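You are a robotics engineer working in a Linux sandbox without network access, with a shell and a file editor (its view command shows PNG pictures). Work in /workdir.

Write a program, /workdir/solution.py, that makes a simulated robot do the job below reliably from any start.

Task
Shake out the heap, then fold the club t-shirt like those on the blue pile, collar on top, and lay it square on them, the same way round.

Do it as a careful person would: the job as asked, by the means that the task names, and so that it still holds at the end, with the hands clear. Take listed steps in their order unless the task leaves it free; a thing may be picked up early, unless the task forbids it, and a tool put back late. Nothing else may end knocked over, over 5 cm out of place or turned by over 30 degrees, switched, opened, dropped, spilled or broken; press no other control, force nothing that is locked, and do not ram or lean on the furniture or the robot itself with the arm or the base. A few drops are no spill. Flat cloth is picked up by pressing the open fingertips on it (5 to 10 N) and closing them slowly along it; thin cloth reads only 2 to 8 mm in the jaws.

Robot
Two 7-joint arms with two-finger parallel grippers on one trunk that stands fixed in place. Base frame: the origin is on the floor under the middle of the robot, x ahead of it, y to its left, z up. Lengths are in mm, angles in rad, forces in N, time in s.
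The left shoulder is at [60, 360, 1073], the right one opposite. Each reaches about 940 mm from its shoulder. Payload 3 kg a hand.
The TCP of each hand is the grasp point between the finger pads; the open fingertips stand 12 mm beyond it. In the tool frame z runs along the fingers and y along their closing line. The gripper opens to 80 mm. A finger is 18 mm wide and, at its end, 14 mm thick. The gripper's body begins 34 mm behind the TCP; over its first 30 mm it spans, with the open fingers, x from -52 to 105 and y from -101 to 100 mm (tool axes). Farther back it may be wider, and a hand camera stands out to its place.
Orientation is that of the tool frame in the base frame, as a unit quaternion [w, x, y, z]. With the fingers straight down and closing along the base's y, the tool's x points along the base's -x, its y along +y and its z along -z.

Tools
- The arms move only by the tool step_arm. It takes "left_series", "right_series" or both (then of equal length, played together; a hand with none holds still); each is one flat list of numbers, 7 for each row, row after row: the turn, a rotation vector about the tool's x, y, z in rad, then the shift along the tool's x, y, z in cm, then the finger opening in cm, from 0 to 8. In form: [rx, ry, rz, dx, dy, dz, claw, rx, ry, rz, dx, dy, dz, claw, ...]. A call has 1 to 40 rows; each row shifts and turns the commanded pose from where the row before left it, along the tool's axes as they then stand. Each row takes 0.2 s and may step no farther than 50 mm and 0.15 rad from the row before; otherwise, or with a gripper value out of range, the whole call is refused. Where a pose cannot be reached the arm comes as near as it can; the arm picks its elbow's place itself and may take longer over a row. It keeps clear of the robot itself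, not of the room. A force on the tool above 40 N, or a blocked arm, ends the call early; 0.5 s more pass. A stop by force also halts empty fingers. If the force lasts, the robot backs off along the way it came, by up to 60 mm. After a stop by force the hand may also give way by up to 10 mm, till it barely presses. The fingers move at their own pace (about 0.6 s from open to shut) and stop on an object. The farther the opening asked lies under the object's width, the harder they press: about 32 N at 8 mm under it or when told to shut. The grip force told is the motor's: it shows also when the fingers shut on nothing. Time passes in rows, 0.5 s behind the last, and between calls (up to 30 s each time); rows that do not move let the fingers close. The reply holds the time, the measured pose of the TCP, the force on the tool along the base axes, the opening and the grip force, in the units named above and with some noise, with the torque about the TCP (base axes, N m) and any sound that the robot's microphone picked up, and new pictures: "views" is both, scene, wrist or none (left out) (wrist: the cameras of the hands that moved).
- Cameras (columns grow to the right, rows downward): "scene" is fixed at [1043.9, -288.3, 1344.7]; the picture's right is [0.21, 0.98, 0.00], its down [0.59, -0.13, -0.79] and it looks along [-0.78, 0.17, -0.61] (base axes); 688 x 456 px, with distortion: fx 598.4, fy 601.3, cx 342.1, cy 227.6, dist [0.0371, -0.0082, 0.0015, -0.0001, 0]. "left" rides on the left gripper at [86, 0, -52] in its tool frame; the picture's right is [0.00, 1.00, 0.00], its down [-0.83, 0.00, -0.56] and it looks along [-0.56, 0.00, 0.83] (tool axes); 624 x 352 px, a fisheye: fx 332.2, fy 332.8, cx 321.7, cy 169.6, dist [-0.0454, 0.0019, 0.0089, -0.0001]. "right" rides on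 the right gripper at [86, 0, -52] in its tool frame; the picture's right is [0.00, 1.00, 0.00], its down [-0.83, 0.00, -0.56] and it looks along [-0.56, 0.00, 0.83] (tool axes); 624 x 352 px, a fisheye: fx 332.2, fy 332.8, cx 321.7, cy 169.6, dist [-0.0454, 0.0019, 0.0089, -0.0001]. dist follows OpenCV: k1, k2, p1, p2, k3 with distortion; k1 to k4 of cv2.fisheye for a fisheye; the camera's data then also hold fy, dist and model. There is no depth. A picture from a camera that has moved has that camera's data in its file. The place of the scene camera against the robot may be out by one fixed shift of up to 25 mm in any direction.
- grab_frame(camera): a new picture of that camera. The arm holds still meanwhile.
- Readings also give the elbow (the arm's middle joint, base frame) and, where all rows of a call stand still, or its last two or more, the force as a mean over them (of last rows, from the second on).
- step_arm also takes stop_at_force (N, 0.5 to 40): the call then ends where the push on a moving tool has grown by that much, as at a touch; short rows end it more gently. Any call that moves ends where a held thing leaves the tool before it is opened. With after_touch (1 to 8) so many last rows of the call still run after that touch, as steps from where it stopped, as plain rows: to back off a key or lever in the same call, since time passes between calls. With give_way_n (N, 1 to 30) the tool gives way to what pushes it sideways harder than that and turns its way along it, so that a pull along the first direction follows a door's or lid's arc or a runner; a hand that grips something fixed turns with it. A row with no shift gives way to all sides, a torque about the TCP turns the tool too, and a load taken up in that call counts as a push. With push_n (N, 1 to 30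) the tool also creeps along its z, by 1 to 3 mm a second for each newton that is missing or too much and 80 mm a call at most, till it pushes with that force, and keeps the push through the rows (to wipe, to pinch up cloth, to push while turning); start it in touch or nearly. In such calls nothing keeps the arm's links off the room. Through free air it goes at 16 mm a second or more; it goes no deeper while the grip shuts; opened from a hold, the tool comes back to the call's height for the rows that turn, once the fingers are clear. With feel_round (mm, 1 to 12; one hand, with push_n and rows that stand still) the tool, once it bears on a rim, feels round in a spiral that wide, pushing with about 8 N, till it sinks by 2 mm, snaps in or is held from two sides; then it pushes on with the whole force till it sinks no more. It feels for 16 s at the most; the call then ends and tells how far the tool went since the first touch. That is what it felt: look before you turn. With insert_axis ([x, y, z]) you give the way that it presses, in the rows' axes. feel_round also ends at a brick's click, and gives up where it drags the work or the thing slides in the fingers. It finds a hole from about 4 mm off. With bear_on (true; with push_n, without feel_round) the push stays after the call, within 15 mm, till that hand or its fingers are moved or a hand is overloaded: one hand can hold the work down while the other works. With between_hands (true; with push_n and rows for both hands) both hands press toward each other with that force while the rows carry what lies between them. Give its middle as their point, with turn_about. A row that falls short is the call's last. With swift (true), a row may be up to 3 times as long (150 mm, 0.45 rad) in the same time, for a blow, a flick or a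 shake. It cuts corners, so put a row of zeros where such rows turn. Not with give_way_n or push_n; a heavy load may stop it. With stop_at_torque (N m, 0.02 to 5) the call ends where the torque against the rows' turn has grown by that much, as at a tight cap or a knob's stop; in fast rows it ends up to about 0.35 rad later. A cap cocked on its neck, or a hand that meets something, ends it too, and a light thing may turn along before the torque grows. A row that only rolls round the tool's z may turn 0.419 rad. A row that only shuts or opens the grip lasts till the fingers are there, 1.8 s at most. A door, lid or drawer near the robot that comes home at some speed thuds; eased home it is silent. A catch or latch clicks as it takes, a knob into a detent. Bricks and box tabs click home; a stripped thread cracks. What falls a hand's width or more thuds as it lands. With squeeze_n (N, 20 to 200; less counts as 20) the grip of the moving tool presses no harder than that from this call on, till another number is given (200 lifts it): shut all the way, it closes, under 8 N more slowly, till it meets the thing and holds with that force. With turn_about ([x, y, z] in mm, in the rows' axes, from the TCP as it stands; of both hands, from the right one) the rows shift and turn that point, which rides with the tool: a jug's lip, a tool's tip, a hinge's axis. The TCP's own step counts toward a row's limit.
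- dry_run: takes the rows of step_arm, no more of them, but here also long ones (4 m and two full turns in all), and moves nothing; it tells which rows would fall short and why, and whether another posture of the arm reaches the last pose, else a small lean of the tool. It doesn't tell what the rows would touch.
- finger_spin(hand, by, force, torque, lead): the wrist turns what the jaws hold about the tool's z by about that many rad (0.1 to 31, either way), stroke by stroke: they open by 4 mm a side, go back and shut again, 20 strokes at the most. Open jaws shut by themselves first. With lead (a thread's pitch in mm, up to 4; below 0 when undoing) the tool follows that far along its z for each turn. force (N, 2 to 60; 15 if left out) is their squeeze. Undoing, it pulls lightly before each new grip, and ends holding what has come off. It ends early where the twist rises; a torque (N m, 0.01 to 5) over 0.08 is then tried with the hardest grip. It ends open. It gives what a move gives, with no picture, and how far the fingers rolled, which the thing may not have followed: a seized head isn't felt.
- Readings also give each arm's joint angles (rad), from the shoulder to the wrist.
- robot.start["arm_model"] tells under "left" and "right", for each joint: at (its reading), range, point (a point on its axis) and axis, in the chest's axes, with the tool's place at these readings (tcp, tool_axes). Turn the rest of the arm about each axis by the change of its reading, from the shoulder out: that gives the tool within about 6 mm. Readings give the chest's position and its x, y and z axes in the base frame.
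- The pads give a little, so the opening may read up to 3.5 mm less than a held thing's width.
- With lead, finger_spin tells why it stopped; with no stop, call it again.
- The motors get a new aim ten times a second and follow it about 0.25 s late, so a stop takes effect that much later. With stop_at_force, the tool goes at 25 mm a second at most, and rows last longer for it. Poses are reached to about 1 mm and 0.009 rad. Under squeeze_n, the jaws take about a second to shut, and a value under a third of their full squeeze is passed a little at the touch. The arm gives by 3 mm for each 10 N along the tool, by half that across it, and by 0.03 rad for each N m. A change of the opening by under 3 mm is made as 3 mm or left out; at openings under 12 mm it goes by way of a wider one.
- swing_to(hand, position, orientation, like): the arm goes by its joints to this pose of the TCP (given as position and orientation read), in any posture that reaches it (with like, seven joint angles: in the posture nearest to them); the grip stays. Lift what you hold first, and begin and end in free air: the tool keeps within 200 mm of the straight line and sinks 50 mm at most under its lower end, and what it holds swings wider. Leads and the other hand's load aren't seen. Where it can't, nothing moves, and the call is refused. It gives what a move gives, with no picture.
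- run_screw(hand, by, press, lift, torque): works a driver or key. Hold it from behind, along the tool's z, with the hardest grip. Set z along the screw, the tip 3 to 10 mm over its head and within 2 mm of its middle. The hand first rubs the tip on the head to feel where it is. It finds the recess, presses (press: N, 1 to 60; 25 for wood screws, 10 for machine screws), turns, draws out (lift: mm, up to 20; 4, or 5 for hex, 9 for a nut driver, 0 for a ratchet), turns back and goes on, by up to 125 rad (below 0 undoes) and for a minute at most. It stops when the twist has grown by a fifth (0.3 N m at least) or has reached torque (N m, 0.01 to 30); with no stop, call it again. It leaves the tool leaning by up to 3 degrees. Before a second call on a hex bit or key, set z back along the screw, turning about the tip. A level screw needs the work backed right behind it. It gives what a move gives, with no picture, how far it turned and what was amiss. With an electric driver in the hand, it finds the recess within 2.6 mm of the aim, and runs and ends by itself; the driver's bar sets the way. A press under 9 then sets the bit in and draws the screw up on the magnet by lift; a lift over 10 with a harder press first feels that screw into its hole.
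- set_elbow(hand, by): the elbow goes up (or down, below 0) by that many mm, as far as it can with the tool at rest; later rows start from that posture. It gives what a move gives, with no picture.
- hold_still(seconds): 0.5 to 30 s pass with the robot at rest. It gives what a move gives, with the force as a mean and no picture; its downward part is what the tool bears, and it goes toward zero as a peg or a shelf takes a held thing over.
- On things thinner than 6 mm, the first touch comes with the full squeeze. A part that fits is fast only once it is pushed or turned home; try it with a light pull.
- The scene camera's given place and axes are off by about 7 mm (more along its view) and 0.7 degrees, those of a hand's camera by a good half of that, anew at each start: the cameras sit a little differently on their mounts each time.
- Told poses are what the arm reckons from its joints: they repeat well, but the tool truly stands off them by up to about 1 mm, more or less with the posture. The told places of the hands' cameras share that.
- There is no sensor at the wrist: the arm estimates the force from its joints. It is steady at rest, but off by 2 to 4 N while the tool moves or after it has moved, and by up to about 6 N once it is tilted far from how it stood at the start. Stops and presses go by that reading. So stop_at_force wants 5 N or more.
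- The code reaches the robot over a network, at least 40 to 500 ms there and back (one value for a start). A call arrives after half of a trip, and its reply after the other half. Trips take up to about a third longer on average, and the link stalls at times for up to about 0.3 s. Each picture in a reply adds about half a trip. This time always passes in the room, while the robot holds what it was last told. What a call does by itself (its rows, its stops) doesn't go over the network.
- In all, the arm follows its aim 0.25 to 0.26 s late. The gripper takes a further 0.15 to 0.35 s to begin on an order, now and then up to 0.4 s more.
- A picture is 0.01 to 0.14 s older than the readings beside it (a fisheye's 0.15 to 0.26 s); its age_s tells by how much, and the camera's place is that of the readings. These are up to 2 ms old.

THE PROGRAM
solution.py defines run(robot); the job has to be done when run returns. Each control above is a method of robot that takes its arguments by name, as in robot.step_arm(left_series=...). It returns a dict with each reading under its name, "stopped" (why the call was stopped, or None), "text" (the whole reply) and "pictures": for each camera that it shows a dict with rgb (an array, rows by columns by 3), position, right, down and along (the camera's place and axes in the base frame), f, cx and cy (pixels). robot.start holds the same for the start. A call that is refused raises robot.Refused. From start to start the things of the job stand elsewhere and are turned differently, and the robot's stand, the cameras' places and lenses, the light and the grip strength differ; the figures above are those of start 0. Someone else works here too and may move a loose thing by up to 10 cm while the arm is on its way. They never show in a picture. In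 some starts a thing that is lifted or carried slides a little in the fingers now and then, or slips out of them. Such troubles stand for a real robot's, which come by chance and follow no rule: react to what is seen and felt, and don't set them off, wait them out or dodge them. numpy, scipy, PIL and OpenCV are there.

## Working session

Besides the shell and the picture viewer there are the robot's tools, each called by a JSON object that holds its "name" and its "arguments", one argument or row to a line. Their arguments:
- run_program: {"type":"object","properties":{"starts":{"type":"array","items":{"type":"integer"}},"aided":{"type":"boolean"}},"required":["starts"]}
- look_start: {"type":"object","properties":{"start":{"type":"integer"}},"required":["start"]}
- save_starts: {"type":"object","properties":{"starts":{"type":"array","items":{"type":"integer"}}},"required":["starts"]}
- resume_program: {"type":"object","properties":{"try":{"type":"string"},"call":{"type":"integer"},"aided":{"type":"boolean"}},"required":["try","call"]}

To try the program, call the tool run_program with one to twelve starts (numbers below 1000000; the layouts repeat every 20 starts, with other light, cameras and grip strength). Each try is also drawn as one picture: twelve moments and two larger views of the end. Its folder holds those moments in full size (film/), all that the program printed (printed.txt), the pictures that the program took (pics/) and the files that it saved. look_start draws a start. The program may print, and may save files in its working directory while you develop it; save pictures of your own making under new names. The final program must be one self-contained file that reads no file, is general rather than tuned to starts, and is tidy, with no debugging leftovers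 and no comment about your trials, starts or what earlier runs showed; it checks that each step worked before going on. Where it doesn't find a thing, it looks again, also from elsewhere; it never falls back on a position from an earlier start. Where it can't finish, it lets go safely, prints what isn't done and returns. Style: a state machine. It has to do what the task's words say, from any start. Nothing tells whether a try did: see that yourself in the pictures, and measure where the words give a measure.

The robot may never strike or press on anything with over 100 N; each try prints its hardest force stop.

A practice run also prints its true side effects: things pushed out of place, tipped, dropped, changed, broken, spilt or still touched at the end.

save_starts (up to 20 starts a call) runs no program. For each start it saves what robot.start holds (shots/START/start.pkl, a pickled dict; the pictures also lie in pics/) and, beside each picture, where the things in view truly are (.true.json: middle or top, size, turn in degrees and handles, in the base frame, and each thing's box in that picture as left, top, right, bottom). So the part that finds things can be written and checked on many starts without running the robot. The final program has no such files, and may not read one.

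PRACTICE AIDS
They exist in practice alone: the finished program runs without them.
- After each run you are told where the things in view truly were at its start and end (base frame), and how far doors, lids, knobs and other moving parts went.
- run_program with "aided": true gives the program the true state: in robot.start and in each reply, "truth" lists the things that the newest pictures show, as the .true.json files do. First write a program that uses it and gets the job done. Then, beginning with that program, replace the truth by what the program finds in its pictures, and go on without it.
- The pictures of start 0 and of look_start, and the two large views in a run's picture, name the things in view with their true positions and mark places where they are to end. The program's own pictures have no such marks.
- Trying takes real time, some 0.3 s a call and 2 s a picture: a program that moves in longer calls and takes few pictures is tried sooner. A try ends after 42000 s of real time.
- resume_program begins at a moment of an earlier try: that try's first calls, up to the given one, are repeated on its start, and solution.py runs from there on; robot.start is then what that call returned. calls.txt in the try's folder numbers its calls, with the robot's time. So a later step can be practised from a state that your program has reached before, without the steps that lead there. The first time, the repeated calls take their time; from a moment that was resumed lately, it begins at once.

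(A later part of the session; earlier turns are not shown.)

View /workdir/runs/011_start1/film.png

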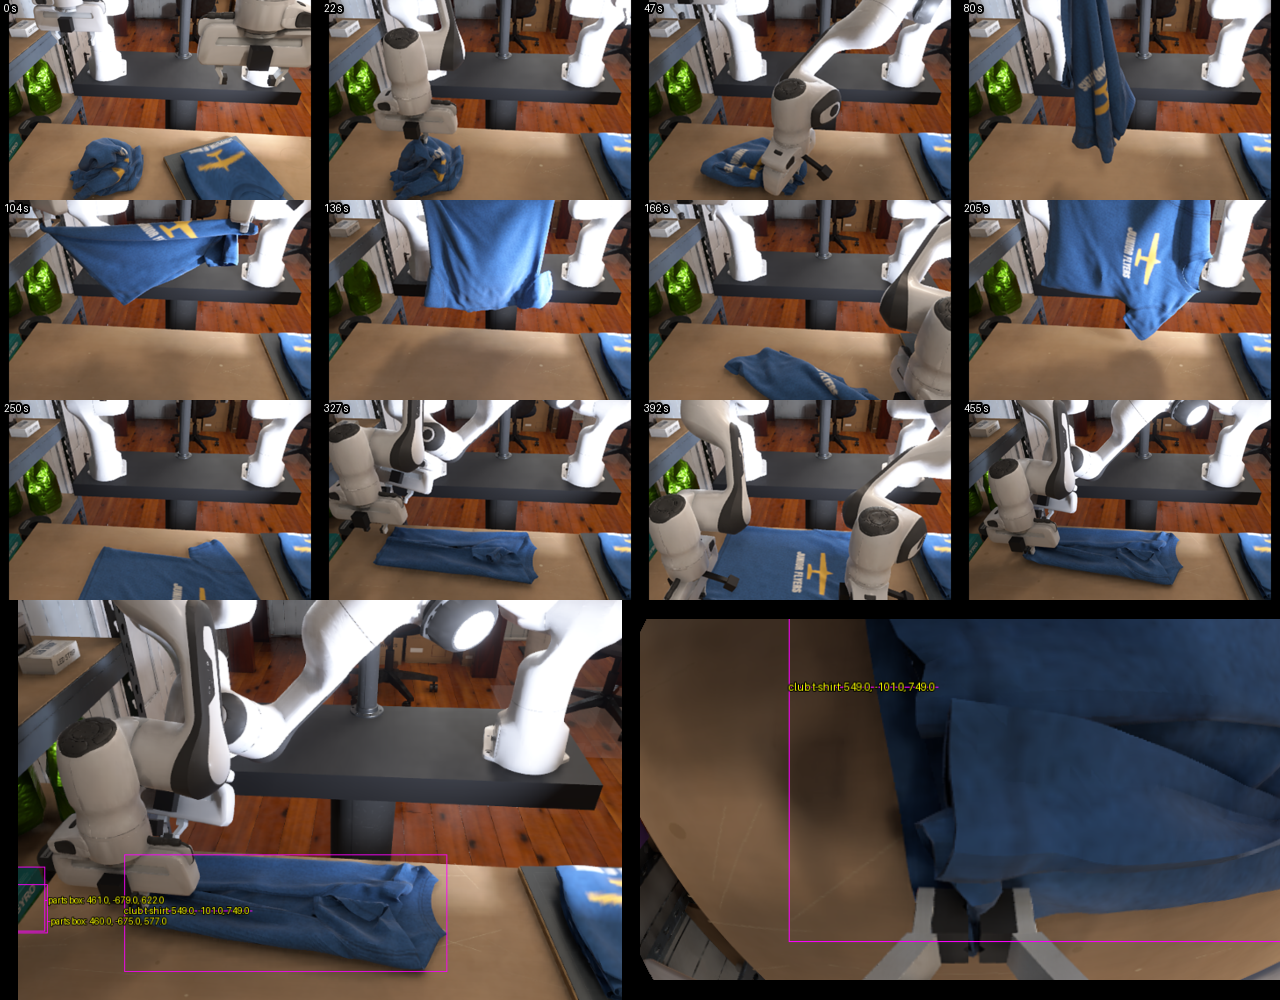

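```bash
cd /workdir; ls; wc -l core.py
```

```text
batch
core.py
dev.py
f1.txt
f2.txt
fruns
lab
meter.txt
pics
runs
shots
sim
solution.py
start0
tools
view
1111 core.py
```

```bash
cd /workdir; sed -n 1,520p core.py
```

```text
"""Shakes out a t-shirt, folds it like those on the pile and lays it on them.

The pile's board is slid aside to free the table. The shirt is hung from its lowest corners, then
shaken and laid out by pairs of corners until it lies open, crosswise and face up. Lifted on the
line of one side fold, it folds there by its own weight and is laid face down. The other side is
folded over, then the hem onto the shoulders. Taken by the shoulders, through all layers, it is
turned over onto the pile, collar on top. The board is slid back.
Lengths are in mm, angles in degrees.
"""
from collections import namedtuple
from itertools import product

import cv2
import numpy as np
from scipy.ndimage import map_coordinates
from scipy.optimize import least_squares
from scipy.spatial.transform import Rotation

HANDS = ('left', 'right')
SIDE = {'left': 1, 'right': -1}
OTHER = {'left': 'right', 'right': 'left'}
SHOULDER = {h: np.array([60., 360. * SIDE[h], 1073.]) for h in HANDS}
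DOWN = np.diag([-1., 1., -1.])          # fingers straight down, closing along y
CAMERA = np.array([86., 0., -52.])      # a hand's camera in its tool frame
WRIST_NEAREST, WRIST_FARTHEST = 350, 690
WRIST_ROOM = 244                        # least distance between the two wrists
PINCH_REACH = 835
ONE_CORNER = 5.6                        # a thicker hold has more than one corner in it

TABLE, BOARD_TOP, PILE_TOP = 740., 755., 796.
TABLE_NEAR, TABLE_RIGHT, TABLE_LEFT = 420., -520., 730.
BOARD_SIZE, FOLDED_SIZE = (300., 260.), (244., 215.)
BOARD_ASIDE = (580., 400., 0.)
LAMP_ZONE = (625., 470.)                # the fingers keep out of the table's far left part
LAY_REACH = 815
LAY_Y = -110.                           # where the shirt is hung and trailed out
STRIP_Y = {'left': -105., 'right': -160.}   # where it is folded, by the side that its hem is on
FOLD = 109.                             # from the shirt's middle line to a side fold
HEM_FOLD = FOLD - 21                    # the hem end is folded narrower, to lie hidden
HEM_PLACE = 442.                        # how far up the shirt the hem is laid
BEND = 16.                              # a fold comes to lie this far short of the pinched line

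# Half of the shirt's outline: (from the hem towards the collar, from the middle line).
HEM, ARMPIT, CUFF, SLEEVE, SEAM, NECK, NAPE = (np.array(p, float) for p in (
    (0, 166), (276, 167), (263, 200), (342, 265), (417, 152), (465, 56), (450, 0)))
OPEN_HALF = np.array([HEM, ARMPIT, CUFF, SLEEVE, SEAM, NECK, NAPE])
FOLDED_HALF = np.array([(0, HEM_FOLD), (440, FOLD), NECK, NAPE])
PACKET_HALF = np.array([(HEM_PLACE / 2, FOLD), *FOLDED_HALF[1:]])
COLLAR = np.array([(448, 90), NECK, NAPE, NECK * (1, -1), (448, -90)])
OPEN_AREA = 176600.
EMBLEM = np.array([317., 0.])

# What is held together with a hem corner: the part, 1 if it is on the same side of the shirt, how
# far the shirt then hangs down, and costs of laying it away from the robot and towards it.
PARTNERS = (('sleeve', 1, 480, (0, 35)), ('shoulder', 1, 400, (45, 15)), ('hem', -1, 445, (45, 200)))
Hold = namedtuple('Hold', 'cost part away hem_hand depth places')

CELL = 2.
GX, GY = np.meshgrid(np.arange(300, 1100, CELL), np.arange(-620, 820, CELL), indexing='ij')
GRID = np.stack([GX, GY], -1)
ON_TABLE = (GX > TABLE_NEAR - 25) & (GY > TABLE_RIGHT) & (GY < TABLE_LEFT)


class Lost(Exception):
    """A move went wrong, or the cloth is not in a hand that should hold it."""


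class Stuck(Exception):
    """The job cannot go on."""


# ---------------------------------------------------------------- geometry

def V(*values):
    return np.array(values, float)


def norm(v):
    return np.linalg.norm(v, axis=-1)


def unit(v):
    return np.asarray(v, float) / (norm(v) + 1e-9)


def at(p, z):
    return V(p[0], p[1], z)


def heading(v):
    return np.degrees(np.arctan2(v[1], v[0]))


def towards(angle):
    return V(np.cos(np.radians(angle)), np.sin(np.radians(angle)))


def wrap(angle, middle=0., period=360.):
    return (angle - middle + period / 2) % period - period / 2 + middle


def turn(axis, angle):
    return cv2.Rodrigues(V(*axis) * np.radians(angle))[0]


def rotvec(R):
    return Rotation.from_matrix(R).as_rotvec()


def turned(angle, vectors):
    return np.asarray(vectors, float) @ turn([0, 0, 1], angle)[:2, :2].T


def to_table(pose, points):
    """Points given in the frame of pose = (x, y, heading), as places on the table."""
    return pose[:2] + turned(pose[2], points)


def to_local(pose, points):
    return turned(-pose[2], points - pose[:2])


def rectangle(size):
    return np.array([(1, 1), (-1, 1), (-1, -1), (1, -1)]) * V(*size) / 2


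def within(errors, limits):
    return all(np.abs(errors) < limits)


def outline(left, right):
    return np.vstack([left, right[-2::-1] * [1, -1]])


# ---------------------------------------------------------------- arms

def tool(yaw, pitch=0.):
    """Fingers down, turned by yaw; with pitch above 0 they lean away from the camera's side."""
    return turn([0, 0, 1], yaw) @ turn([0, -1, 0], pitch) @ DOWN


def tipped(R, way, angle):
    """The tool R with its fingers leaning farther along a level way."""
    return turn([way[1], -way[0], 0], angle) @ R


def wrist(p, R):
    return p - 207 * R[:, 2]


def radial(hand, p):
    return unit(p[:2] - SHOULDER[hand][:2])


def stretch(hand, p):
    return norm(p[:2] - SHOULDER[hand][:2])


def too_far(hand, p, R):
    arm = wrist(p, R) - SHOULDER[hand]
    along = arm @ R[:, 2]
    return np.hypot(along, norm(arm - along * R[:, 2]) - 88) > WRIST_FARTHEST


def lean(hand, p, R):
    """The tool R, leaning to or from the shoulder no more than the arm's reach demands."""
    for _ in range(45):
        if too_far(hand, p, R):
            R = tipped(R, radial(hand, p), 2)
        elif norm(wrist(p, R) - SHOULDER[hand]) < WRIST_NEAREST:
            R = tipped(R, radial(hand, p), -2)
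        else:
            break
    return R


def postures(places, yaws, tilt=np.eye(3)):
    """The tools for hands at places: upright or tilted, as far as their reach and each other allow.
    The hand that is nearer to its shoulder gives way, the more so where the other arm passes over it."""
    tools = {h: lean(h, p, tilt @ tool(yaws[h])) for h, p in places.items()}
    if len(places) == 2:
        inward = {h: unit((places[OTHER[h]] - places[h])[:2]) for h in HANDS}
        ahead = {h: inward[h] @ radial(h, places[h]) for h in HANDS}
        ease = {h: max(ahead[h], 0.01) for h in HANDS}
        room = WRIST_ROOM + 28 * min(*ahead.values(), 0) ** 4
        for _ in range(40):
            if norm(np.subtract(*(wrist(places[h], tools[h]) for h in HANDS))) > room:
                break
            tools = {h: tipped(tools[h], inward[h], ease[h] / sum(ease.values())) for h in HANDS}
    return tools


def easy_yaw(hand, p):
    """The yaw from which the hand can turn about 150 degrees either way."""
    return heading(radial(hand, p)) - 46


class Arms:
    """Collects rows for both hands and plays them with step_arm."""

    def __init__(self, robot):
        self.robot, self.reply = robot, robot.start
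        self.pose = {h: self.measured(h) for h in HANDS}
        self.yaw = {h: self.yaw_of(h) for h in HANDS}
        self.gap = {h: 80. for h in HANDS}
        self.rows = {h: [] for h in HANDS}

    def measured(self, hand):
        w, x, y, z = self.reply[hand + '_orientation']
        return V(*self.reply[hand + '_position']), Rotation.from_quat([x, y, z, w]).as_matrix()

    def yaw_of(self, hand):
        p, R = self.pose[hand]
        return wrap(heading(R[:, 1]) - 90, easy_yaw(hand, p))

    def pos(self, hand):
        return self.pose[hand][0].copy()

    def span(self):
        return self.pos('left') - self.pos('right')

    def thickness(self, hand):
        return self.reply[hand + '_finger_gap']

    def holds(self, hand):
        return self.gap[hand] == 0 and 0.9 < self.thickness(hand) < 32

    def row(self, hand, p, R):
        p0, R0 = self.pose[hand]
        self.rows[hand].append([*rotvec(R0.T @ R), *(R0.T @ (p - p0) / 10), self.gap[hand] / 10])
        self.pose[hand] = p, R

    def wait(self, hands, rows=0):
        """The hands stand still until all collected rows have run, and for some rows more."""
        end = max(map(len, self.rows.values())) + rows
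        for h in hands:
            while len(self.rows[h]) < end:
                self.row(h, *self.pose[h])

    def grip(self, hands, gap):
        self.wait(hands)
        self.gap.update({h: gap for h in hands})
        self.wait(hands, 1)

    def lines(self, goals, yaws, tools):
        """For each hand, seven poses on the straight way to its goal."""
        shares = np.linspace(0, 1, 7)
        places = {h: np.linspace(self.pos(h), V(*goal), 7) for h, goal in goals.items()}
        leans = [postures({h: places[h][k] for h in goals},
                          {h: self.yaw[h] + share * (yaws[h] - self.yaw[h]) for h in goals})
                 for k, share in enumerate(shares)]
        lines = {}
        for h in goals:
            first = rotvec(self.pose[h][1] @ leans[0][h].T)
            last = rotvec(tools[h] @ leans[-1][h].T) if h in tools else np.zeros(3)
            extra = Rotation.from_rotvec(np.linspace(first, last, 7))
            lines[h] = places[h], extra * Rotation.from_matrix([pair[h] for pair in leans])
        return lines

    def move(self, goals, yaws=(), tools=(), step=49., rows=1):
        """Straight moves of the hands in goals, which start and arrive together."""
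        self.wait(goals)
        yaws = {**self.yaw, **dict(yaws)}
        lines = self.lines(goals, yaws, tools)
        turns = {h: (Rs[:-1].inv() * Rs[1:]).as_rotvec() for h, (_, Rs) in lines.items()}
        costs = [np.maximum(norm(np.diff(lines[h][0], axis=0)) / step, norm(turns[h]) / 0.145) for h in goals]
        total = np.r_[0, np.cumsum(np.max(costs, axis=0) + 1e-9)]
        rows = max(rows, int(np.ceil(total[-1] - 1e-6)))
        for s in np.interp(np.linspace(0, total[-1], rows + 1)[1:], total, np.arange(7)):
            k = min(int(s), 5)
            for h, (places, Rs) in lines.items():
                R = Rs[k] * Rotation.from_rotvec(turns[h][k] * (s - k))
                self.row(h, places[k] + (places[k + 1] - places[k]) * (s - k), R.as_matrix())
        self.yaw = yaws

    def to(self, hand, p, yaw=None, R=None, **options):
        self.move({hand: p}, {} if yaw is None else {hand: yaw}, {} if R is None else {hand: R}, **options)

    def shift(self, hands, by, **options):
        self.move({h: self.pos(h) + by for h in hands}, tools={h: self.pose[h][1] for h in hands}, **options)

    def travel(self, goals, yaws, tools):
        """Moves empty hands. Where they start or end close together, they pass side by side."""
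        for places, turned in (({h: self.pos(h) for h in goals}, self.yaw), (goals, yaws)):
            if len(goals) == 2 and norm(places['left'] - places['right']) < 255:
                apart = 260 - (places['left'] - places['right'])[1]
                self.move({h: p + (0, SIDE[h] * apart / 2, 70) for h, p in places.items()}, turned)
        self.move(goals, yaws, tools)

    def unwind(self, hand, p, R):
        """If the wrist has turned over, or the hand is not at p, swings the arm to that pose."""
        if abs(self.reply[hand + '_joint angles'][4]) < 1.8 and norm(self.measured(hand)[0] - p) < 25:
            return False
        azimuth = np.radians(-heading(radial(hand, p)))
        x, y, z, w = Rotation.from_matrix(R).as_quat()
        try:
            self.reply = self.robot.swing_to(hand=hand, position=p.tolist(), orientation=[w, x, y, z],
                                             like=[azimuth, -0.2, 0., 1.9, 0., 1.6, azimuth])
        except self.robot.Refused:
            return False
        self.pose[hand] = self.measured(hand)
        self.yaw[hand] = self.yaw_of(hand)
        return True

    def play(self, views=None, **options):
        """Sends the collected rows; tells whether they all ran as planned."""
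        moved = [h for h in HANDS if self.rows[h]]
        self.wait(moved)
        rows, self.rows = self.rows, {h: [] for h in HANDS}
        count, ran = max(map(len, rows.values())), True
        for i in range(0, count, 40):
            series = {h + '_series': np.ravel(rows[h][i:i + 40]).tolist() for h in moved}
            if views and i + 40 >= count:
                series['views'] = views
            self.reply = self.robot.step_arm(**series, **options)
            if self.reply['stopped'] or 'meet the other arm' in self.reply['text']:
                ran = False
                break
        for h in moved:
            (p, R), (true_p, true_R) = self.pose[h], self.measured(h)
            off, askew = norm(true_p - p), norm(rotvec(true_R.T @ R)) > 0.015
            ran = ran and off < 60
            self.pose[h] = true_p if not ran or off > 6 else p, true_R if askew else R
            if askew:
                self.yaw[h] = self.yaw_of(h)
        return ran


# ---------------------------------------------------------------- vision

def project(camera, points):
    """Pixel coordinates of points in a hand's fisheye picture."""
    d = points - V(*camera['position'])
    x, y, z = (d @ V(*camera[axis]) for axis in ('right', 'down', 'along'))
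    r = np.hypot(x, y) + 1e-9
    angle = np.arctan2(r, z)
    scale = angle * np.polyval([*camera['dist'][3::-1], 1], angle ** 2) / r
    u, v = camera['f'] * x * scale + camera['cx'], camera['fy'] * y * scale + camera['cy']
    return (np.where(angle < 1.25, c, -1e4).astype(np.float32) for c in (u, v))


class PlanView:
    """What the hand cameras show on a level plane at height z, as masks over GRID. If the
    board's pose is given, what the pile on it hides is left out."""

    def __init__(self, cameras, z, board=None):
        views, votes = 0, 0
        for camera in cameras:
            u, v = project(camera, np.dstack([GX, GY, np.full_like(GX, z)]))
            rows, columns = camera['rgb'].shape[:2]
            aside = np.abs(u - camera['cx'])
            fingers = (v > 228) & (aside > 80) & (aside < 160 + 0.9 * (v - 228))
            seen = (u > 1) & (u < columns - 2) & (v > 1) & (v < rows - 2) & ~fingers & ON_TABLE
            if board is not None:
                foot, eye = to_table(board, rectangle(V(*FOLDED_SIZE) + 36)), V(*camera['position'])
                top = eye[:2] + (foot - eye[:2]) * (eye[2] - z) / (eye[2] - PILE_TOP)
                seen &= ~paint(cv2.convexHull(np.float32([*foot, *top]))[:, 0])
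            picture = cv2.GaussianBlur(camera['rgb'], (0, 0), 0.7)
            r, g, b = cv2.split(cv2.remap(picture, u, v, cv2.INTER_LINEAR).astype(np.float32))
            blueness = (b - r) / (b + r + 12)
            blueness -= np.percentile(blueness[seen], 35) if seen.any() else 0
            votes = votes + seen * np.array([blueness > 0.40, blueness > 0.17, blueness < -0.06])
            views = views + seen
        self.seen = views > 0
        self.blue, self.covered = (votes[:2] == views) & self.seen
        self.yellow = votes[2] > 0


def morph(mask, operation, size):
    return cv2.morphologyEx(mask.astype(np.uint8), operation, np.ones((size, size))) > 0


def largest(mask):
    """The largest connected part of a mask, with its holes filled."""
    mask = morph(morph(mask, cv2.MORPH_CLOSE, 3), cv2.MORPH_OPEN, 3).astype(np.uint8)
    contours = cv2.findContours(mask, cv2.RETR_EXTERNAL, cv2.CHAIN_APPROX_NONE)[0]
    return cv2.drawContours(np.zeros_like(mask), sorted(contours, key=cv2.contourArea)[-1:], -1, 1, -1) > 0


def paint(polygon):
    cells = (polygon - GRID[0, 0])[:, ::-1] / CELL
    return cv2.fillPoly(np.zeros(GX.shape, np.uint8), [np.int32(np.round(cells))], 1) > 0


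def area(mask):
    return mask.sum() * CELL ** 2


def along_edges(polygon, spacing=6.):
    return np.vstack([np.linspace(p, q, int(norm(q - p) / spacing) + 1, endpoint=False)
                      for p, q in zip(polygon, np.roll(polygon, -1, 0))])


def edge_distance(mask):
    """A function giving the distance of table places from the mask's edge, below 0 inside."""
    outside, inside = (cv2.distanceTransform(m.astype(np.uint8), cv2.DIST_L2, 5) for m in (~mask, mask))
    field = cv2.GaussianBlur(CELL * np.clip(outside - inside, -500, 500), (0, 0), 1).astype(float)
    return lambda p: map_coordinates(field, ((p - GRID[0, 0]) / CELL).T, order=1, mode='nearest')


def fit_outline(polygon, mask, headings):
    """The pose (x, y, heading) in which the polygon best matches the mask."""
    coarse, half, shrink = 4 * CELL, 48, 4
    small = cv2.resize(mask.astype(np.float32), None, fx=1 / shrink, fy=1 / shrink, interpolation=cv2.INTER_AREA)
    small, middle, best = np.pad(small, half), polygon.mean(0), (-np.inf, None)
    for angle in headings:
        corners = to_table(V(0, 0, angle), polygon - middle)
        inside = np.zeros((2 * half + 1,) * 2, np.float32)
        cv2.fillPoly(inside, [np.int32(np.round(corners[:, ::-1] / coarse + half))], 1)
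        weights = 2 * inside - cv2.dilate(inside, np.ones((11, 11)))
        _, score, _, (column, row) = cv2.minMaxLoc(cv2.matchTemplate(small, weights, cv2.TM_CCORR))
        if score > best[0]:
            place = GRID[0, 0] + coarse * V(row, column) + (coarse - CELL) / 2
            best = score, V(*to_table(V(*place, angle), -middle), angle)
    distance, points = edge_distance(mask), along_edges(polygon)
    points = points[to_table(best[1], points)[:, 0] > TABLE_NEAR]
    return least_squares(lambda pose: distance(to_table(pose, points)), best[1], loss='cauchy', f_scale=5.,
                         x_scale=[1, 1, 0.3], max_nfev=30).x


class Outline:
    """An outline as points along its edge, each with the way out of it."""

    def __init__(self, left, right):
        self.polygon = outline(left, right)
        points = along_edges(self.polygon)
        steps = np.roll(points, -1, 0) - points
        self.edge, self.outward = points + steps / 2, turned(90, steps / norm(steps)[:, None])


OPEN = Outline(OPEN_HALF, OPEN_HALF)


def trust(angle):
    """What each edge point of the open shirt counts. One that faces away from the robot may be a fold."""
    return np.interp(turned(angle, OPEN.outward)[:, 0], (0.6, 0.9), (1, 0.4))


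class Shirt:
    """The shirt as it lies on the table."""

    def __init__(self, mask, view):
        edge = np.searchsorted(GX[:, 0], TABLE_NEAR + 4)
        self.mask, self.points = mask, GRID[mask]
        self.overhung = mask[np.maximum(np.arange(len(mask)), edge)]    # carried on past the table's edge
        self.distance = edge_distance(self.overhung)
        self.share = area(mask) / OPEN_AREA
        emblem = morph(mask, cv2.MORPH_ERODE, 9) & view.yellow
        self.face_up = area(emblem) > 250
        self.emblem = GRID[emblem].mean(0) if self.face_up else None

    def guesses(self):
        """Rough poses in which the open outline follows much of the edge and leaves out little."""
        coarse, half, middle, found = 3 * CELL, 54, V(220, 0), []
        small = cv2.resize(self.overhung.astype(np.float32), None, fx=1 / 3, fy=1 / 3, interpolation=cv2.INTER_AREA)
        small = np.pad(small, half, 'edge')
        for angle in range(0, 360, 5):
            def cells(points):
                return np.int32(np.round(turned(angle, points - middle) / coarse + half))

            weights = np.zeros((2 * half + 1,) * 2, np.float32)
            cv2.fillPoly(weights, [cells(OPEN.polygon)[:, ::-1]], 0.1)
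            for side in (1, -1):
                np.add.at(weights, tuple(cells(OPEN.edge - side * 8 * OPEN.outward).T), side * trust(angle))
            _, score, _, (column, row) = cv2.minMaxLoc(cv2.matchTemplate(small, weights, cv2.TM_CCORR))
            found.append((score, V(*GRID[0, 0] + coarse * V(row, column) + CELL - turned(angle, middle), angle)))
        peaks = [f for k, f in enumerate(found) if f[0] >= max(found[k - 1][0], found[(k + 1) % len(found)][0])]
        return [pose for _, pose in sorted(peaks, key=lambda f: -f[0])[:8]]

    def follows(self, pose, slack):
        """For each edge point of the open outline, whether the shirt's edge runs there (0 to 1)."""
        places, outward = to_table(pose, OPEN.edge), 6 * turned(pose[2], OPEN.outward)
        rise = self.distance(places + outward) - self.distance(places - outward)
        near = np.clip(1.6 - np.abs(self.distance(places)) / slack, 0, 1)
        return near * np.clip((rise - 8.5) / 2, 0, 1) * (places[:, 0] > TABLE_NEAR)

    def locate(self):
        """The pose of the part that lies flat: the hem's middle and the way to the collar."""
        fits = []
        for pose in self.guesses():
            for slack in (14, 9):
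                start, weights = pose, self.follows(pose, slack) * trust(pose[2])
                pose = least_squares(lambda p: np.r_[weights * self.distance(to_table(p, OPEN.edge)), 0.3 * (p - start)],
                                     start, loss='soft_l1', f_scale=3., max_nfev=10).x
            left_out = area(self.mask & ~paint(to_table(pose, OPEN.edge + 10 * OPEN.outward)))
            score = self.follows(pose, 9) @ trust(pose[2]) - left_out / 360
            if self.face_up:
                score += np.interp(norm(to_local(pose, self.emblem) - EMBLEM), (30, 90), (33, 0))
            fits.append((score, pose))
        return max(fits, key=lambda fit: fit[0])[1]

    def misfit(self, pose, points):
        """How far the edge is from points of the outline. Past the table's edge, cloth must hang."""
        places = to_table(pose, points)
        distance = self.distance(places)
        return np.where(places[:, 0] > TABLE_NEAR + 15, np.abs(distance), distance).max(initial=0)

    def inside(self, p):
        """A place to pinch the edge at p, and the way into the cloth."""
        inward = unit(self.points[norm(self.points - p) < 45].mean(0) - p)
        return np.maximum(p + 20 * inward, (TABLE_NEAR + 22, -np.inf)), inward

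    def outermost(self, direction, near=None):
        around = self.points
        if near is not None:
            distance = norm(around - near)
            around = around[distance < distance.min() + 50]
        depth = around @ unit(direction)
        return around[depth > depth.max() - 3].mean(0)

    def sharpest_corner(self, angles):
        corners = [self.inside(self.outermost(towards(angle))) for angle in angles]
        return min(corners, key=lambda corner: (norm(self.points - corner[0]) < 55).sum())

    def part(self, pose, name, side):
        """Where to pinch a hem corner, a sleeve or a shoulder, and by how much that is in doubt."""
        point, outward = {'hem': (HEM, (-1, 1)), 'sleeve': (SLEEVE, (0.5, 1)), 'shoulder': (SEAM, None)}[name]
        point = point * (1, side)
        expected = to_table(pose, point)
        if outward:
```

```bash
cd /workdir; sed -n 520,830p core.py
```

```text
        if outward:
            found = self.outermost(turned(pose[2], V(*outward) * (1, side)), expected)
        else:
            rim = self.points[self.distance(self.points) > -3]
            found = rim[np.argmin(norm(rim - expected))]
        clear = self.follows(pose, 16)[norm(OPEN.edge - point) < 50].mean()
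        return self.inside(found)[0], 0.7 * norm(found - expected) + 25 * (1 - clear)

    def holds(self, pose):
        """All holds that the hands can take. Only hanging from the hem undoes a fold across the shirt."""
        parts = {(name, side): self.part(pose, name, side) for name, *_ in PARTNERS for side in (1, -1)}
        folded_across = self.misfit(pose, COLLAR) > 30
        for (name, same, depth, costs), side, hand in product(PARTNERS, (1, -1), HANDS):
            (corner, doubt), (partner, more) = parts['hem', side], parts[name, side * same]
            places = {hand: corner, OTHER[hand]: partner}
            for away, cost in zip((True, False), costs if can_take(places) else ()):
                ends_face_down = self.face_up ^ (side * same == SIDE[hand]) ^ (not away)
                cost += doubt + more + abs(swing_of(places)) / 10 + (35 * ends_face_down + 70 * folded_across) * (same == 1)
                yield Hold(cost, name, away, hand, depth, places)

    def end(self, pose, way, v):
        """How far along the shirt its edge lies at v, towards the hem (way -1) or the collar (1)."""
        local = to_local(pose, self.points)
        along = way * local[np.abs(local[:, 1] - v) < 8, 0]
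        if not len(along):
            raise Lost('the shirt is not where it should be')
        return way * along.max()

    def side(self, pose, way, u):
        """How far from the shirt's middle line its edge lies at u, to the left (way 1) or the right (-1)."""
        return self.end(pose + (0, 0, 90), way, -u)

    def side_line(self, pose, way):
        """The straight line along a folded side: its v at the hem and at the shoulder, and the most
        that the edge departs from it."""
        along = np.linspace(45, 395, 15)
        edge = [self.side(pose, way, u) for u in along]
        line = np.polyfit(along, edge, 1)
        return np.polyval(line, (0, 440)), np.abs(np.polyval(line, along) - edge).max()

    def first_fold(self, pose):
        """Where to pinch the hem and the shoulder, on the line of the far side's fold."""
        hand = hem_hand(pose)
        hem, top = SIDE[hand] * (V(HEM_FOLD, FOLD) + BEND)
        return {hand: to_table(pose, (self.end(pose, -1, hem) + 14, hem)),
                OTHER[hand]: to_table(pose, (self.end(pose, 1, top) - 20, top))}

    def lies_open(self, pose):
        """Whether the shirt lies face up and crosswise, with its hem, collar and far side flat."""
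        if not self.face_up:
            return False
        parts = (np.linspace((45, HEM[1]), (230, HEM[1]), 8), np.linspace((0, HEM[1] - 40), (0, -80), 8),
                 COLLAR, np.array([SEAM, (398, 180)]))
        errors = [self.misfit(pose, part * (1, SIDE[hem_hand(pose)])) for part in parts]
        errors += [norm(to_local(pose, self.emblem) - EMBLEM), wrap(pose[2], 90, 180) - 90]
        return within(errors, (22, 22, 20, 22, 45, 40)) and can_take(self.first_fold(pose))


def hem_hand(pose):
    """The hand on whose side the hem of a crosswise shirt lies."""
    return 'left' if wrap(pose[2]) < 0 else 'right'


def swing_of(places):
    """How far the hands at places must turn to stand across the robot's front."""
    return wrap(90 - heading(places['left'] - places['right']))


def can_take(places):
    for h in HANDS:
        back, aside = turned(-heading(radial(h, places[h])), places[h] - places[OTHER[h]])
        if stretch(h, places[h]) > (700 if back > 0 and abs(aside) < 110 else PINCH_REACH):
            return False
    return abs(swing_of(places)) < 115 and norm(places['left'] - places['right']) > 190


# ---------------------------------------------------------------- sliding the pile

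PUSHES = (90, -90, 0)       # ways of a push in the board's frame: to its left, its right, ahead


def slid(pose, way, length, swing):
    """The board's pose after a push along an arc that turns it by swing."""
    chord = length * np.sinc(swing / 360)
    course = np.radians(pose[2] + way + swing / 2)
    return np.array([pose[0] + chord * np.cos(course), pose[1] + chord * np.sin(course), pose[2] + swing])


def off_centre(length, swing):
    """How far beside the edge's middle the fingers push, to turn the board by swing."""
    return -np.clip(16000 * np.radians(swing) / (length + 1e-9), -65, 65)


def next_push(pose, goal, slack, least_y):
    """The first of at most two pushes that bring the board nearest to the goal, or None."""
    way, length, bend = (a.ravel() for a in np.meshgrid(PUSHES, np.arange(0, 451, 18.), np.linspace(-1, 1, 9)))
    swing = np.degrees(length * bend / 230)
    effort = 0.5 * (length > 0) + length / 600 + np.abs(swing) / 100

    def miss(poses):
        errors = (np.abs(poses[k] - goal[k]) / slack[k] for k in range(3))
        return sum(np.maximum(e - 0.4, 0) ** 2 + 0.3 * e for e in errors)

    if (np.abs(pose - goal) < slack).all():
        return None
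    first = slid(pose, way, length, swing)
    second = slid(first[:, :, None], way, length, swing)
    allowed = (length > 0) & (first[0] > 530) & (first[0] < 720) & (first[1] > least_y) & (first[1] < 430)
    cost = np.where(allowed, effort + 0.02 * np.sqrt(miss(first)) + (effort + miss(second)).min(1), np.inf)
    k = np.argmin(cost)
    return (way[k], length[k], swing[k]) if cost[k] < miss(pose) + 0.3 else None


def placing_pose(x, home, least_y):
    """The board's pose at x, near to home, that lies left of least_y and in the right hand's reach."""
    x, y, angle = (a.ravel() for a in np.meshgrid(x, np.arange(60, 480, 5.), np.radians(np.arange(-21, 22, 3.))))
    cos, sin = np.cos(angle), np.sin(angle)
    reach = norm(np.c_[x + 85 * (cos + sin), y + 85 * (sin - cos)] - SHOULDER['right'][:2])
    edge = y - (BOARD_SIZE[1] * cos + BOARD_SIZE[0] * np.abs(sin)) / 2
    poses = np.c_[x, y, np.degrees(angle)]
    cost = np.abs(poses - home) @ (1, 1, 2) + 5 * np.maximum(reach - 800, 0) + 100 * np.maximum(least_y - edge, 0)
    return poses[np.argmin(cost)]


# ---------------------------------------------------------------- the job

class Job:
    """Each state is a method that does one step, checks it and returns the next state."""

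    def __init__(self, robot):
        self.arms = Arms(robot)
        self.home = self.board = None
        self.shirt = self.shirt_pose = None
        self.holder = self.tip = None
        self.misses = self.hangs = 0
        self.taken = []
        self.placed = False

    # ---- looking

    def look(self, targets):
        """Pictures of places on the table, one for each of the hands in targets."""
        a, R = self.arms, tool(0, -11)
        a.gap.update({h: 80. for h in targets})
        goals = {h: V(x - 165, y, TABLE + 540) - R @ CAMERA for h, (x, y) in targets.items()}
        for _ in range(3):
            a.travel(goals, dict.fromkeys(targets, 0), dict.fromkeys(targets, R))
            a.wait(targets, 1)
            ran = a.play(views='wrist')
            if not any([a.unwind(h, goals[h], R) for h in targets]) and ran:
                return [a.reply['pictures'][h] for h in targets]
        raise Stuck('the hands cannot be raised')

    def rest(self, hand):
        self.arms.to(hand, (400, 40 + 410 * SIDE[hand], 1120), 0)

    def see_pile(self):
        """Finds the board and the pile on it, looking from several places if need be."""
        guess = V(640, 150) if self.board is None else self.board[:2]
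        face = rectangle(V(*BOARD_SIZE) - 8)
        for shift in ((0, 0), (0, 0), (0, 150), (0, -120), (80, 0), (0, 300)):
            target = np.clip(guess + shift, (580, 0), (800, 520))
            cameras = self.look({'left': target, 'right': (600, min(target[1] - 300, -190))})[:1]
            view = PlanView(cameras, BOARD_TOP)
            board = fit_outline(face, view.covered, range(-90, 90, 10))
            edges = to_table(board, along_edges(face))
            if np.mean(np.abs(edge_distance(view.covered)(edges)) < 9) < 0.55:
                continue
            guess = board[:2]
            if norm(guess - target) > 110:
                continue
            emblem = paint(to_table(board, rectangle(V(*FOLDED_SIZE) - 30))) & view.yellow
            if self.board is not None:
                board[2] = wrap(board[2], self.board[2], 180)
            elif emblem.any() and to_local(board, GRID[emblem].mean(0))[0] > 0:
                board[2] = wrap(board[2] + 180)
            self.board = board
            return
        raise Stuck('the pile was not found')

    def see_shirt(self, targets=None, z=TABLE + 5):
        """Finds the shirt on the table, looking from several places if need be."""
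        targets = targets or {'left': (630, 30), 'right': (630, -230)}
        for shift in ((0, 0), (70, -130), (-60, 130)):
            places = {h: V(*p) + shift * V(1, shift[1] * SIDE[h] > 0) for h, p in targets.items()}
            view = PlanView(self.look(places), z, self.board)
            mask = largest(view.blue)
            if area(mask) > 6000:
                self.shirt = Shirt(mask, view)
                return self.shirt
        raise Stuck('the shirt was not found')

    # ---- sliding the pile

    def push(self, way, length, swing):
        """Pushes the board by its edge with the open fingers, as far along the arc as they reach.
        They come in low and slowly where the lamp is near. Tells whether nothing was in the way."""
        a, depth = self.arms, BOARD_SIZE[0 if way == 0 else 1] / 2
        over, shares = PILE_TOP + (65 if self.placed else 34), np.linspace(0, 1, int(length / 33) + 2)

        def fingers(nearer, share, back, z=BOARD_TOP + 2):
            pose = slid(self.board, way, length * share, swing * share) + (0, 0, way)
            yaw, pitch = (pose[2] - 2 * way, -38 if self.placed else -22) if way else (pose[2], 23)
            aside = np.clip(off_centre(length, swing) + nearer * way / 90, -85, 85)
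            return at(to_table(pose, (-depth - 5 - back, aside)), z), yaw, tool(yaw, pitch)

        def reached(hand, nearer):
            return shares[np.cumprod([not too_far(hand, *fingers(nearer, share, 9)[::2]) for share in shares]) > 0]

        x, y, _ = fingers(0, 0, 22)[0]
        near_lamp = y > LAMP_ZONE[1]
        options = [(h, nearer + near_lamp * max(x - LAMP_ZONE[0], 0)) for nearer in (0, 20, 40, 60, 80)
                   for h in (('right',) if way == 0 and y < 280 else ('left',) if way == -90 else HANDS)]
        hand, nearer = max(options, key=lambda option: 33 * len(reached(*option)) - option[1])
        shares = reached(hand, nearer)
        if len(shares) < 2:
            return False
        self.rest(OTHER[hand])
        free = True
        if near_lamp:
            for z in (TABLE + 200, over):
                a.to(hand, *fingers(nearer, 0, -70, z))
            if a.play():
                a.to(hand, *fingers(nearer, 0, 22, over))
                free = a.play(stop_at_force=15)
        else:
            a.to(hand, *fingers(nearer, 0, 22, TABLE + 170))
        if free:
            for point in ((0, 22), *((share, 9) for share in shares), (shares[-1], 25), (shares[-1], 25, over)):
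                a.to(hand, *fingers(nearer, *point))
            free = a.play()
        if free:
            self.board = slid(self.board, way, length * shares[-1], swing * shares[-1])
        a.shift([hand], (0, 0, max(over - a.pos(hand)[2], 0)))
        a.shift([hand], (-50, -50 * (a.pos(hand)[1] > LAMP_ZONE[1]), 40))
        return free

    def slide_pile(self, goal, slack, least_y):
        """Pushes the board towards the goal; gives how far off it ends."""
        blocked = 0
        for _ in range(6):
            push = next_push(self.board, V(*goal), V(*slack), least_y)
            if push is None or blocked > 1:
                break
            blocked += not self.push(*push)
            self.see_pile()
        return np.abs(self.board - goal)

    # ---- handling cloth

    def carry(self, hands, **options):
        """Plays the rows and makes sure that the cloth is still held."""
        ran = self.arms.play(**options)
        if not all(self.arms.holds(h) for h in hands):
            raise Lost('the cloth is not in the fingers')
        if not ran and 'stop_at_force' not in options:
            raise Lost('a hand was stopped')

    def pinch(self, places, yaws, floor=TABLE):
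        """Presses the open fingertips on the cloth, shuts them and lifts a little."""
        a, opening = self.arms, 44.
        holding = {h: a.pos(h) for h in HANDS if a.holds(h)}
        tools = postures({**holding, **{h: at(p, floor + 12) for h, p in places.items()}}, {**a.yaw, **yaws})
        above = {h: at(p, floor + 60 + np.abs(tools[h][2]) @ (9, opening / 2 + 7, 12)) for h, p in places.items()}
        a.gap.update(dict.fromkeys(places, opening))
        if holding:
            a.move({**holding, **above}, yaws, tools)
        else:
            a.travel(above, yaws, tools)
        a.shift(places, (0, 0, -48))
        a.shift(places, (0, 0, -12), rows=2)
        a.grip(places, 0.)
        a.shift(places, (0, 0, 22))
        if not a.play():
            if any(a.pos(h)[2] > above[h][2] - 35 for h in places):
                raise Lost('a hand did not get to the cloth')
            a.grip(places, 0.)
            a.shift(places, (0, 0, 22))
        self.carry([*holding, *places])

    def pinch_along(self, places, line, swing=0.):
        """Pinches {hand: place} as pegs would along a line, so that the hands can then turn by
        swing. A hand that has to lean far closes across its lean instead."""
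        yaws = {h: heading(radial(h, p)) if stretch(h, p) > 780 else
                wrap(heading(line), easy_yaw(h, p) + 5 - swing / 2, 180) for h, p in places.items()}
        self.pinch(places, yaws)

    def pinch_pair(self, places):
        self.pinch_along(places, places['left'] - places['right'], swing_of(places))

    def shake(self, hands):
        a = self.arms
        a.wait(hands)
        for h in hands:
            p, R = a.pose[h]
            for swing in (-1, -1.3, -0.3, 0.6, 0, -1, -1.3, -0.6, 0):
                a.row(h, p + V(70 * swing, 0, -25 * abs(swing)), R)
        self.carry(hands, swift=True)

    def let_go(self, hands):
        self.arms.grip(hands, 40.)
        self.arms.shift(hands, (0, 0, 90))

    def put_down(self, goals, way, pitch=20., stroke=22.):
        """Brings the held edge down to goals with the fingers pointing a little along way, lets
        go and strokes the edge flat that way."""
        a, tilt = self.arms, tipped(np.eye(3), way, pitch)
        a.move(goals, tools=postures(goals, a.yaw, tilt), step=28)
        self.carry(HANDS)
        a.grip(HANDS, 32.)
        for rise in (6, 90):
```

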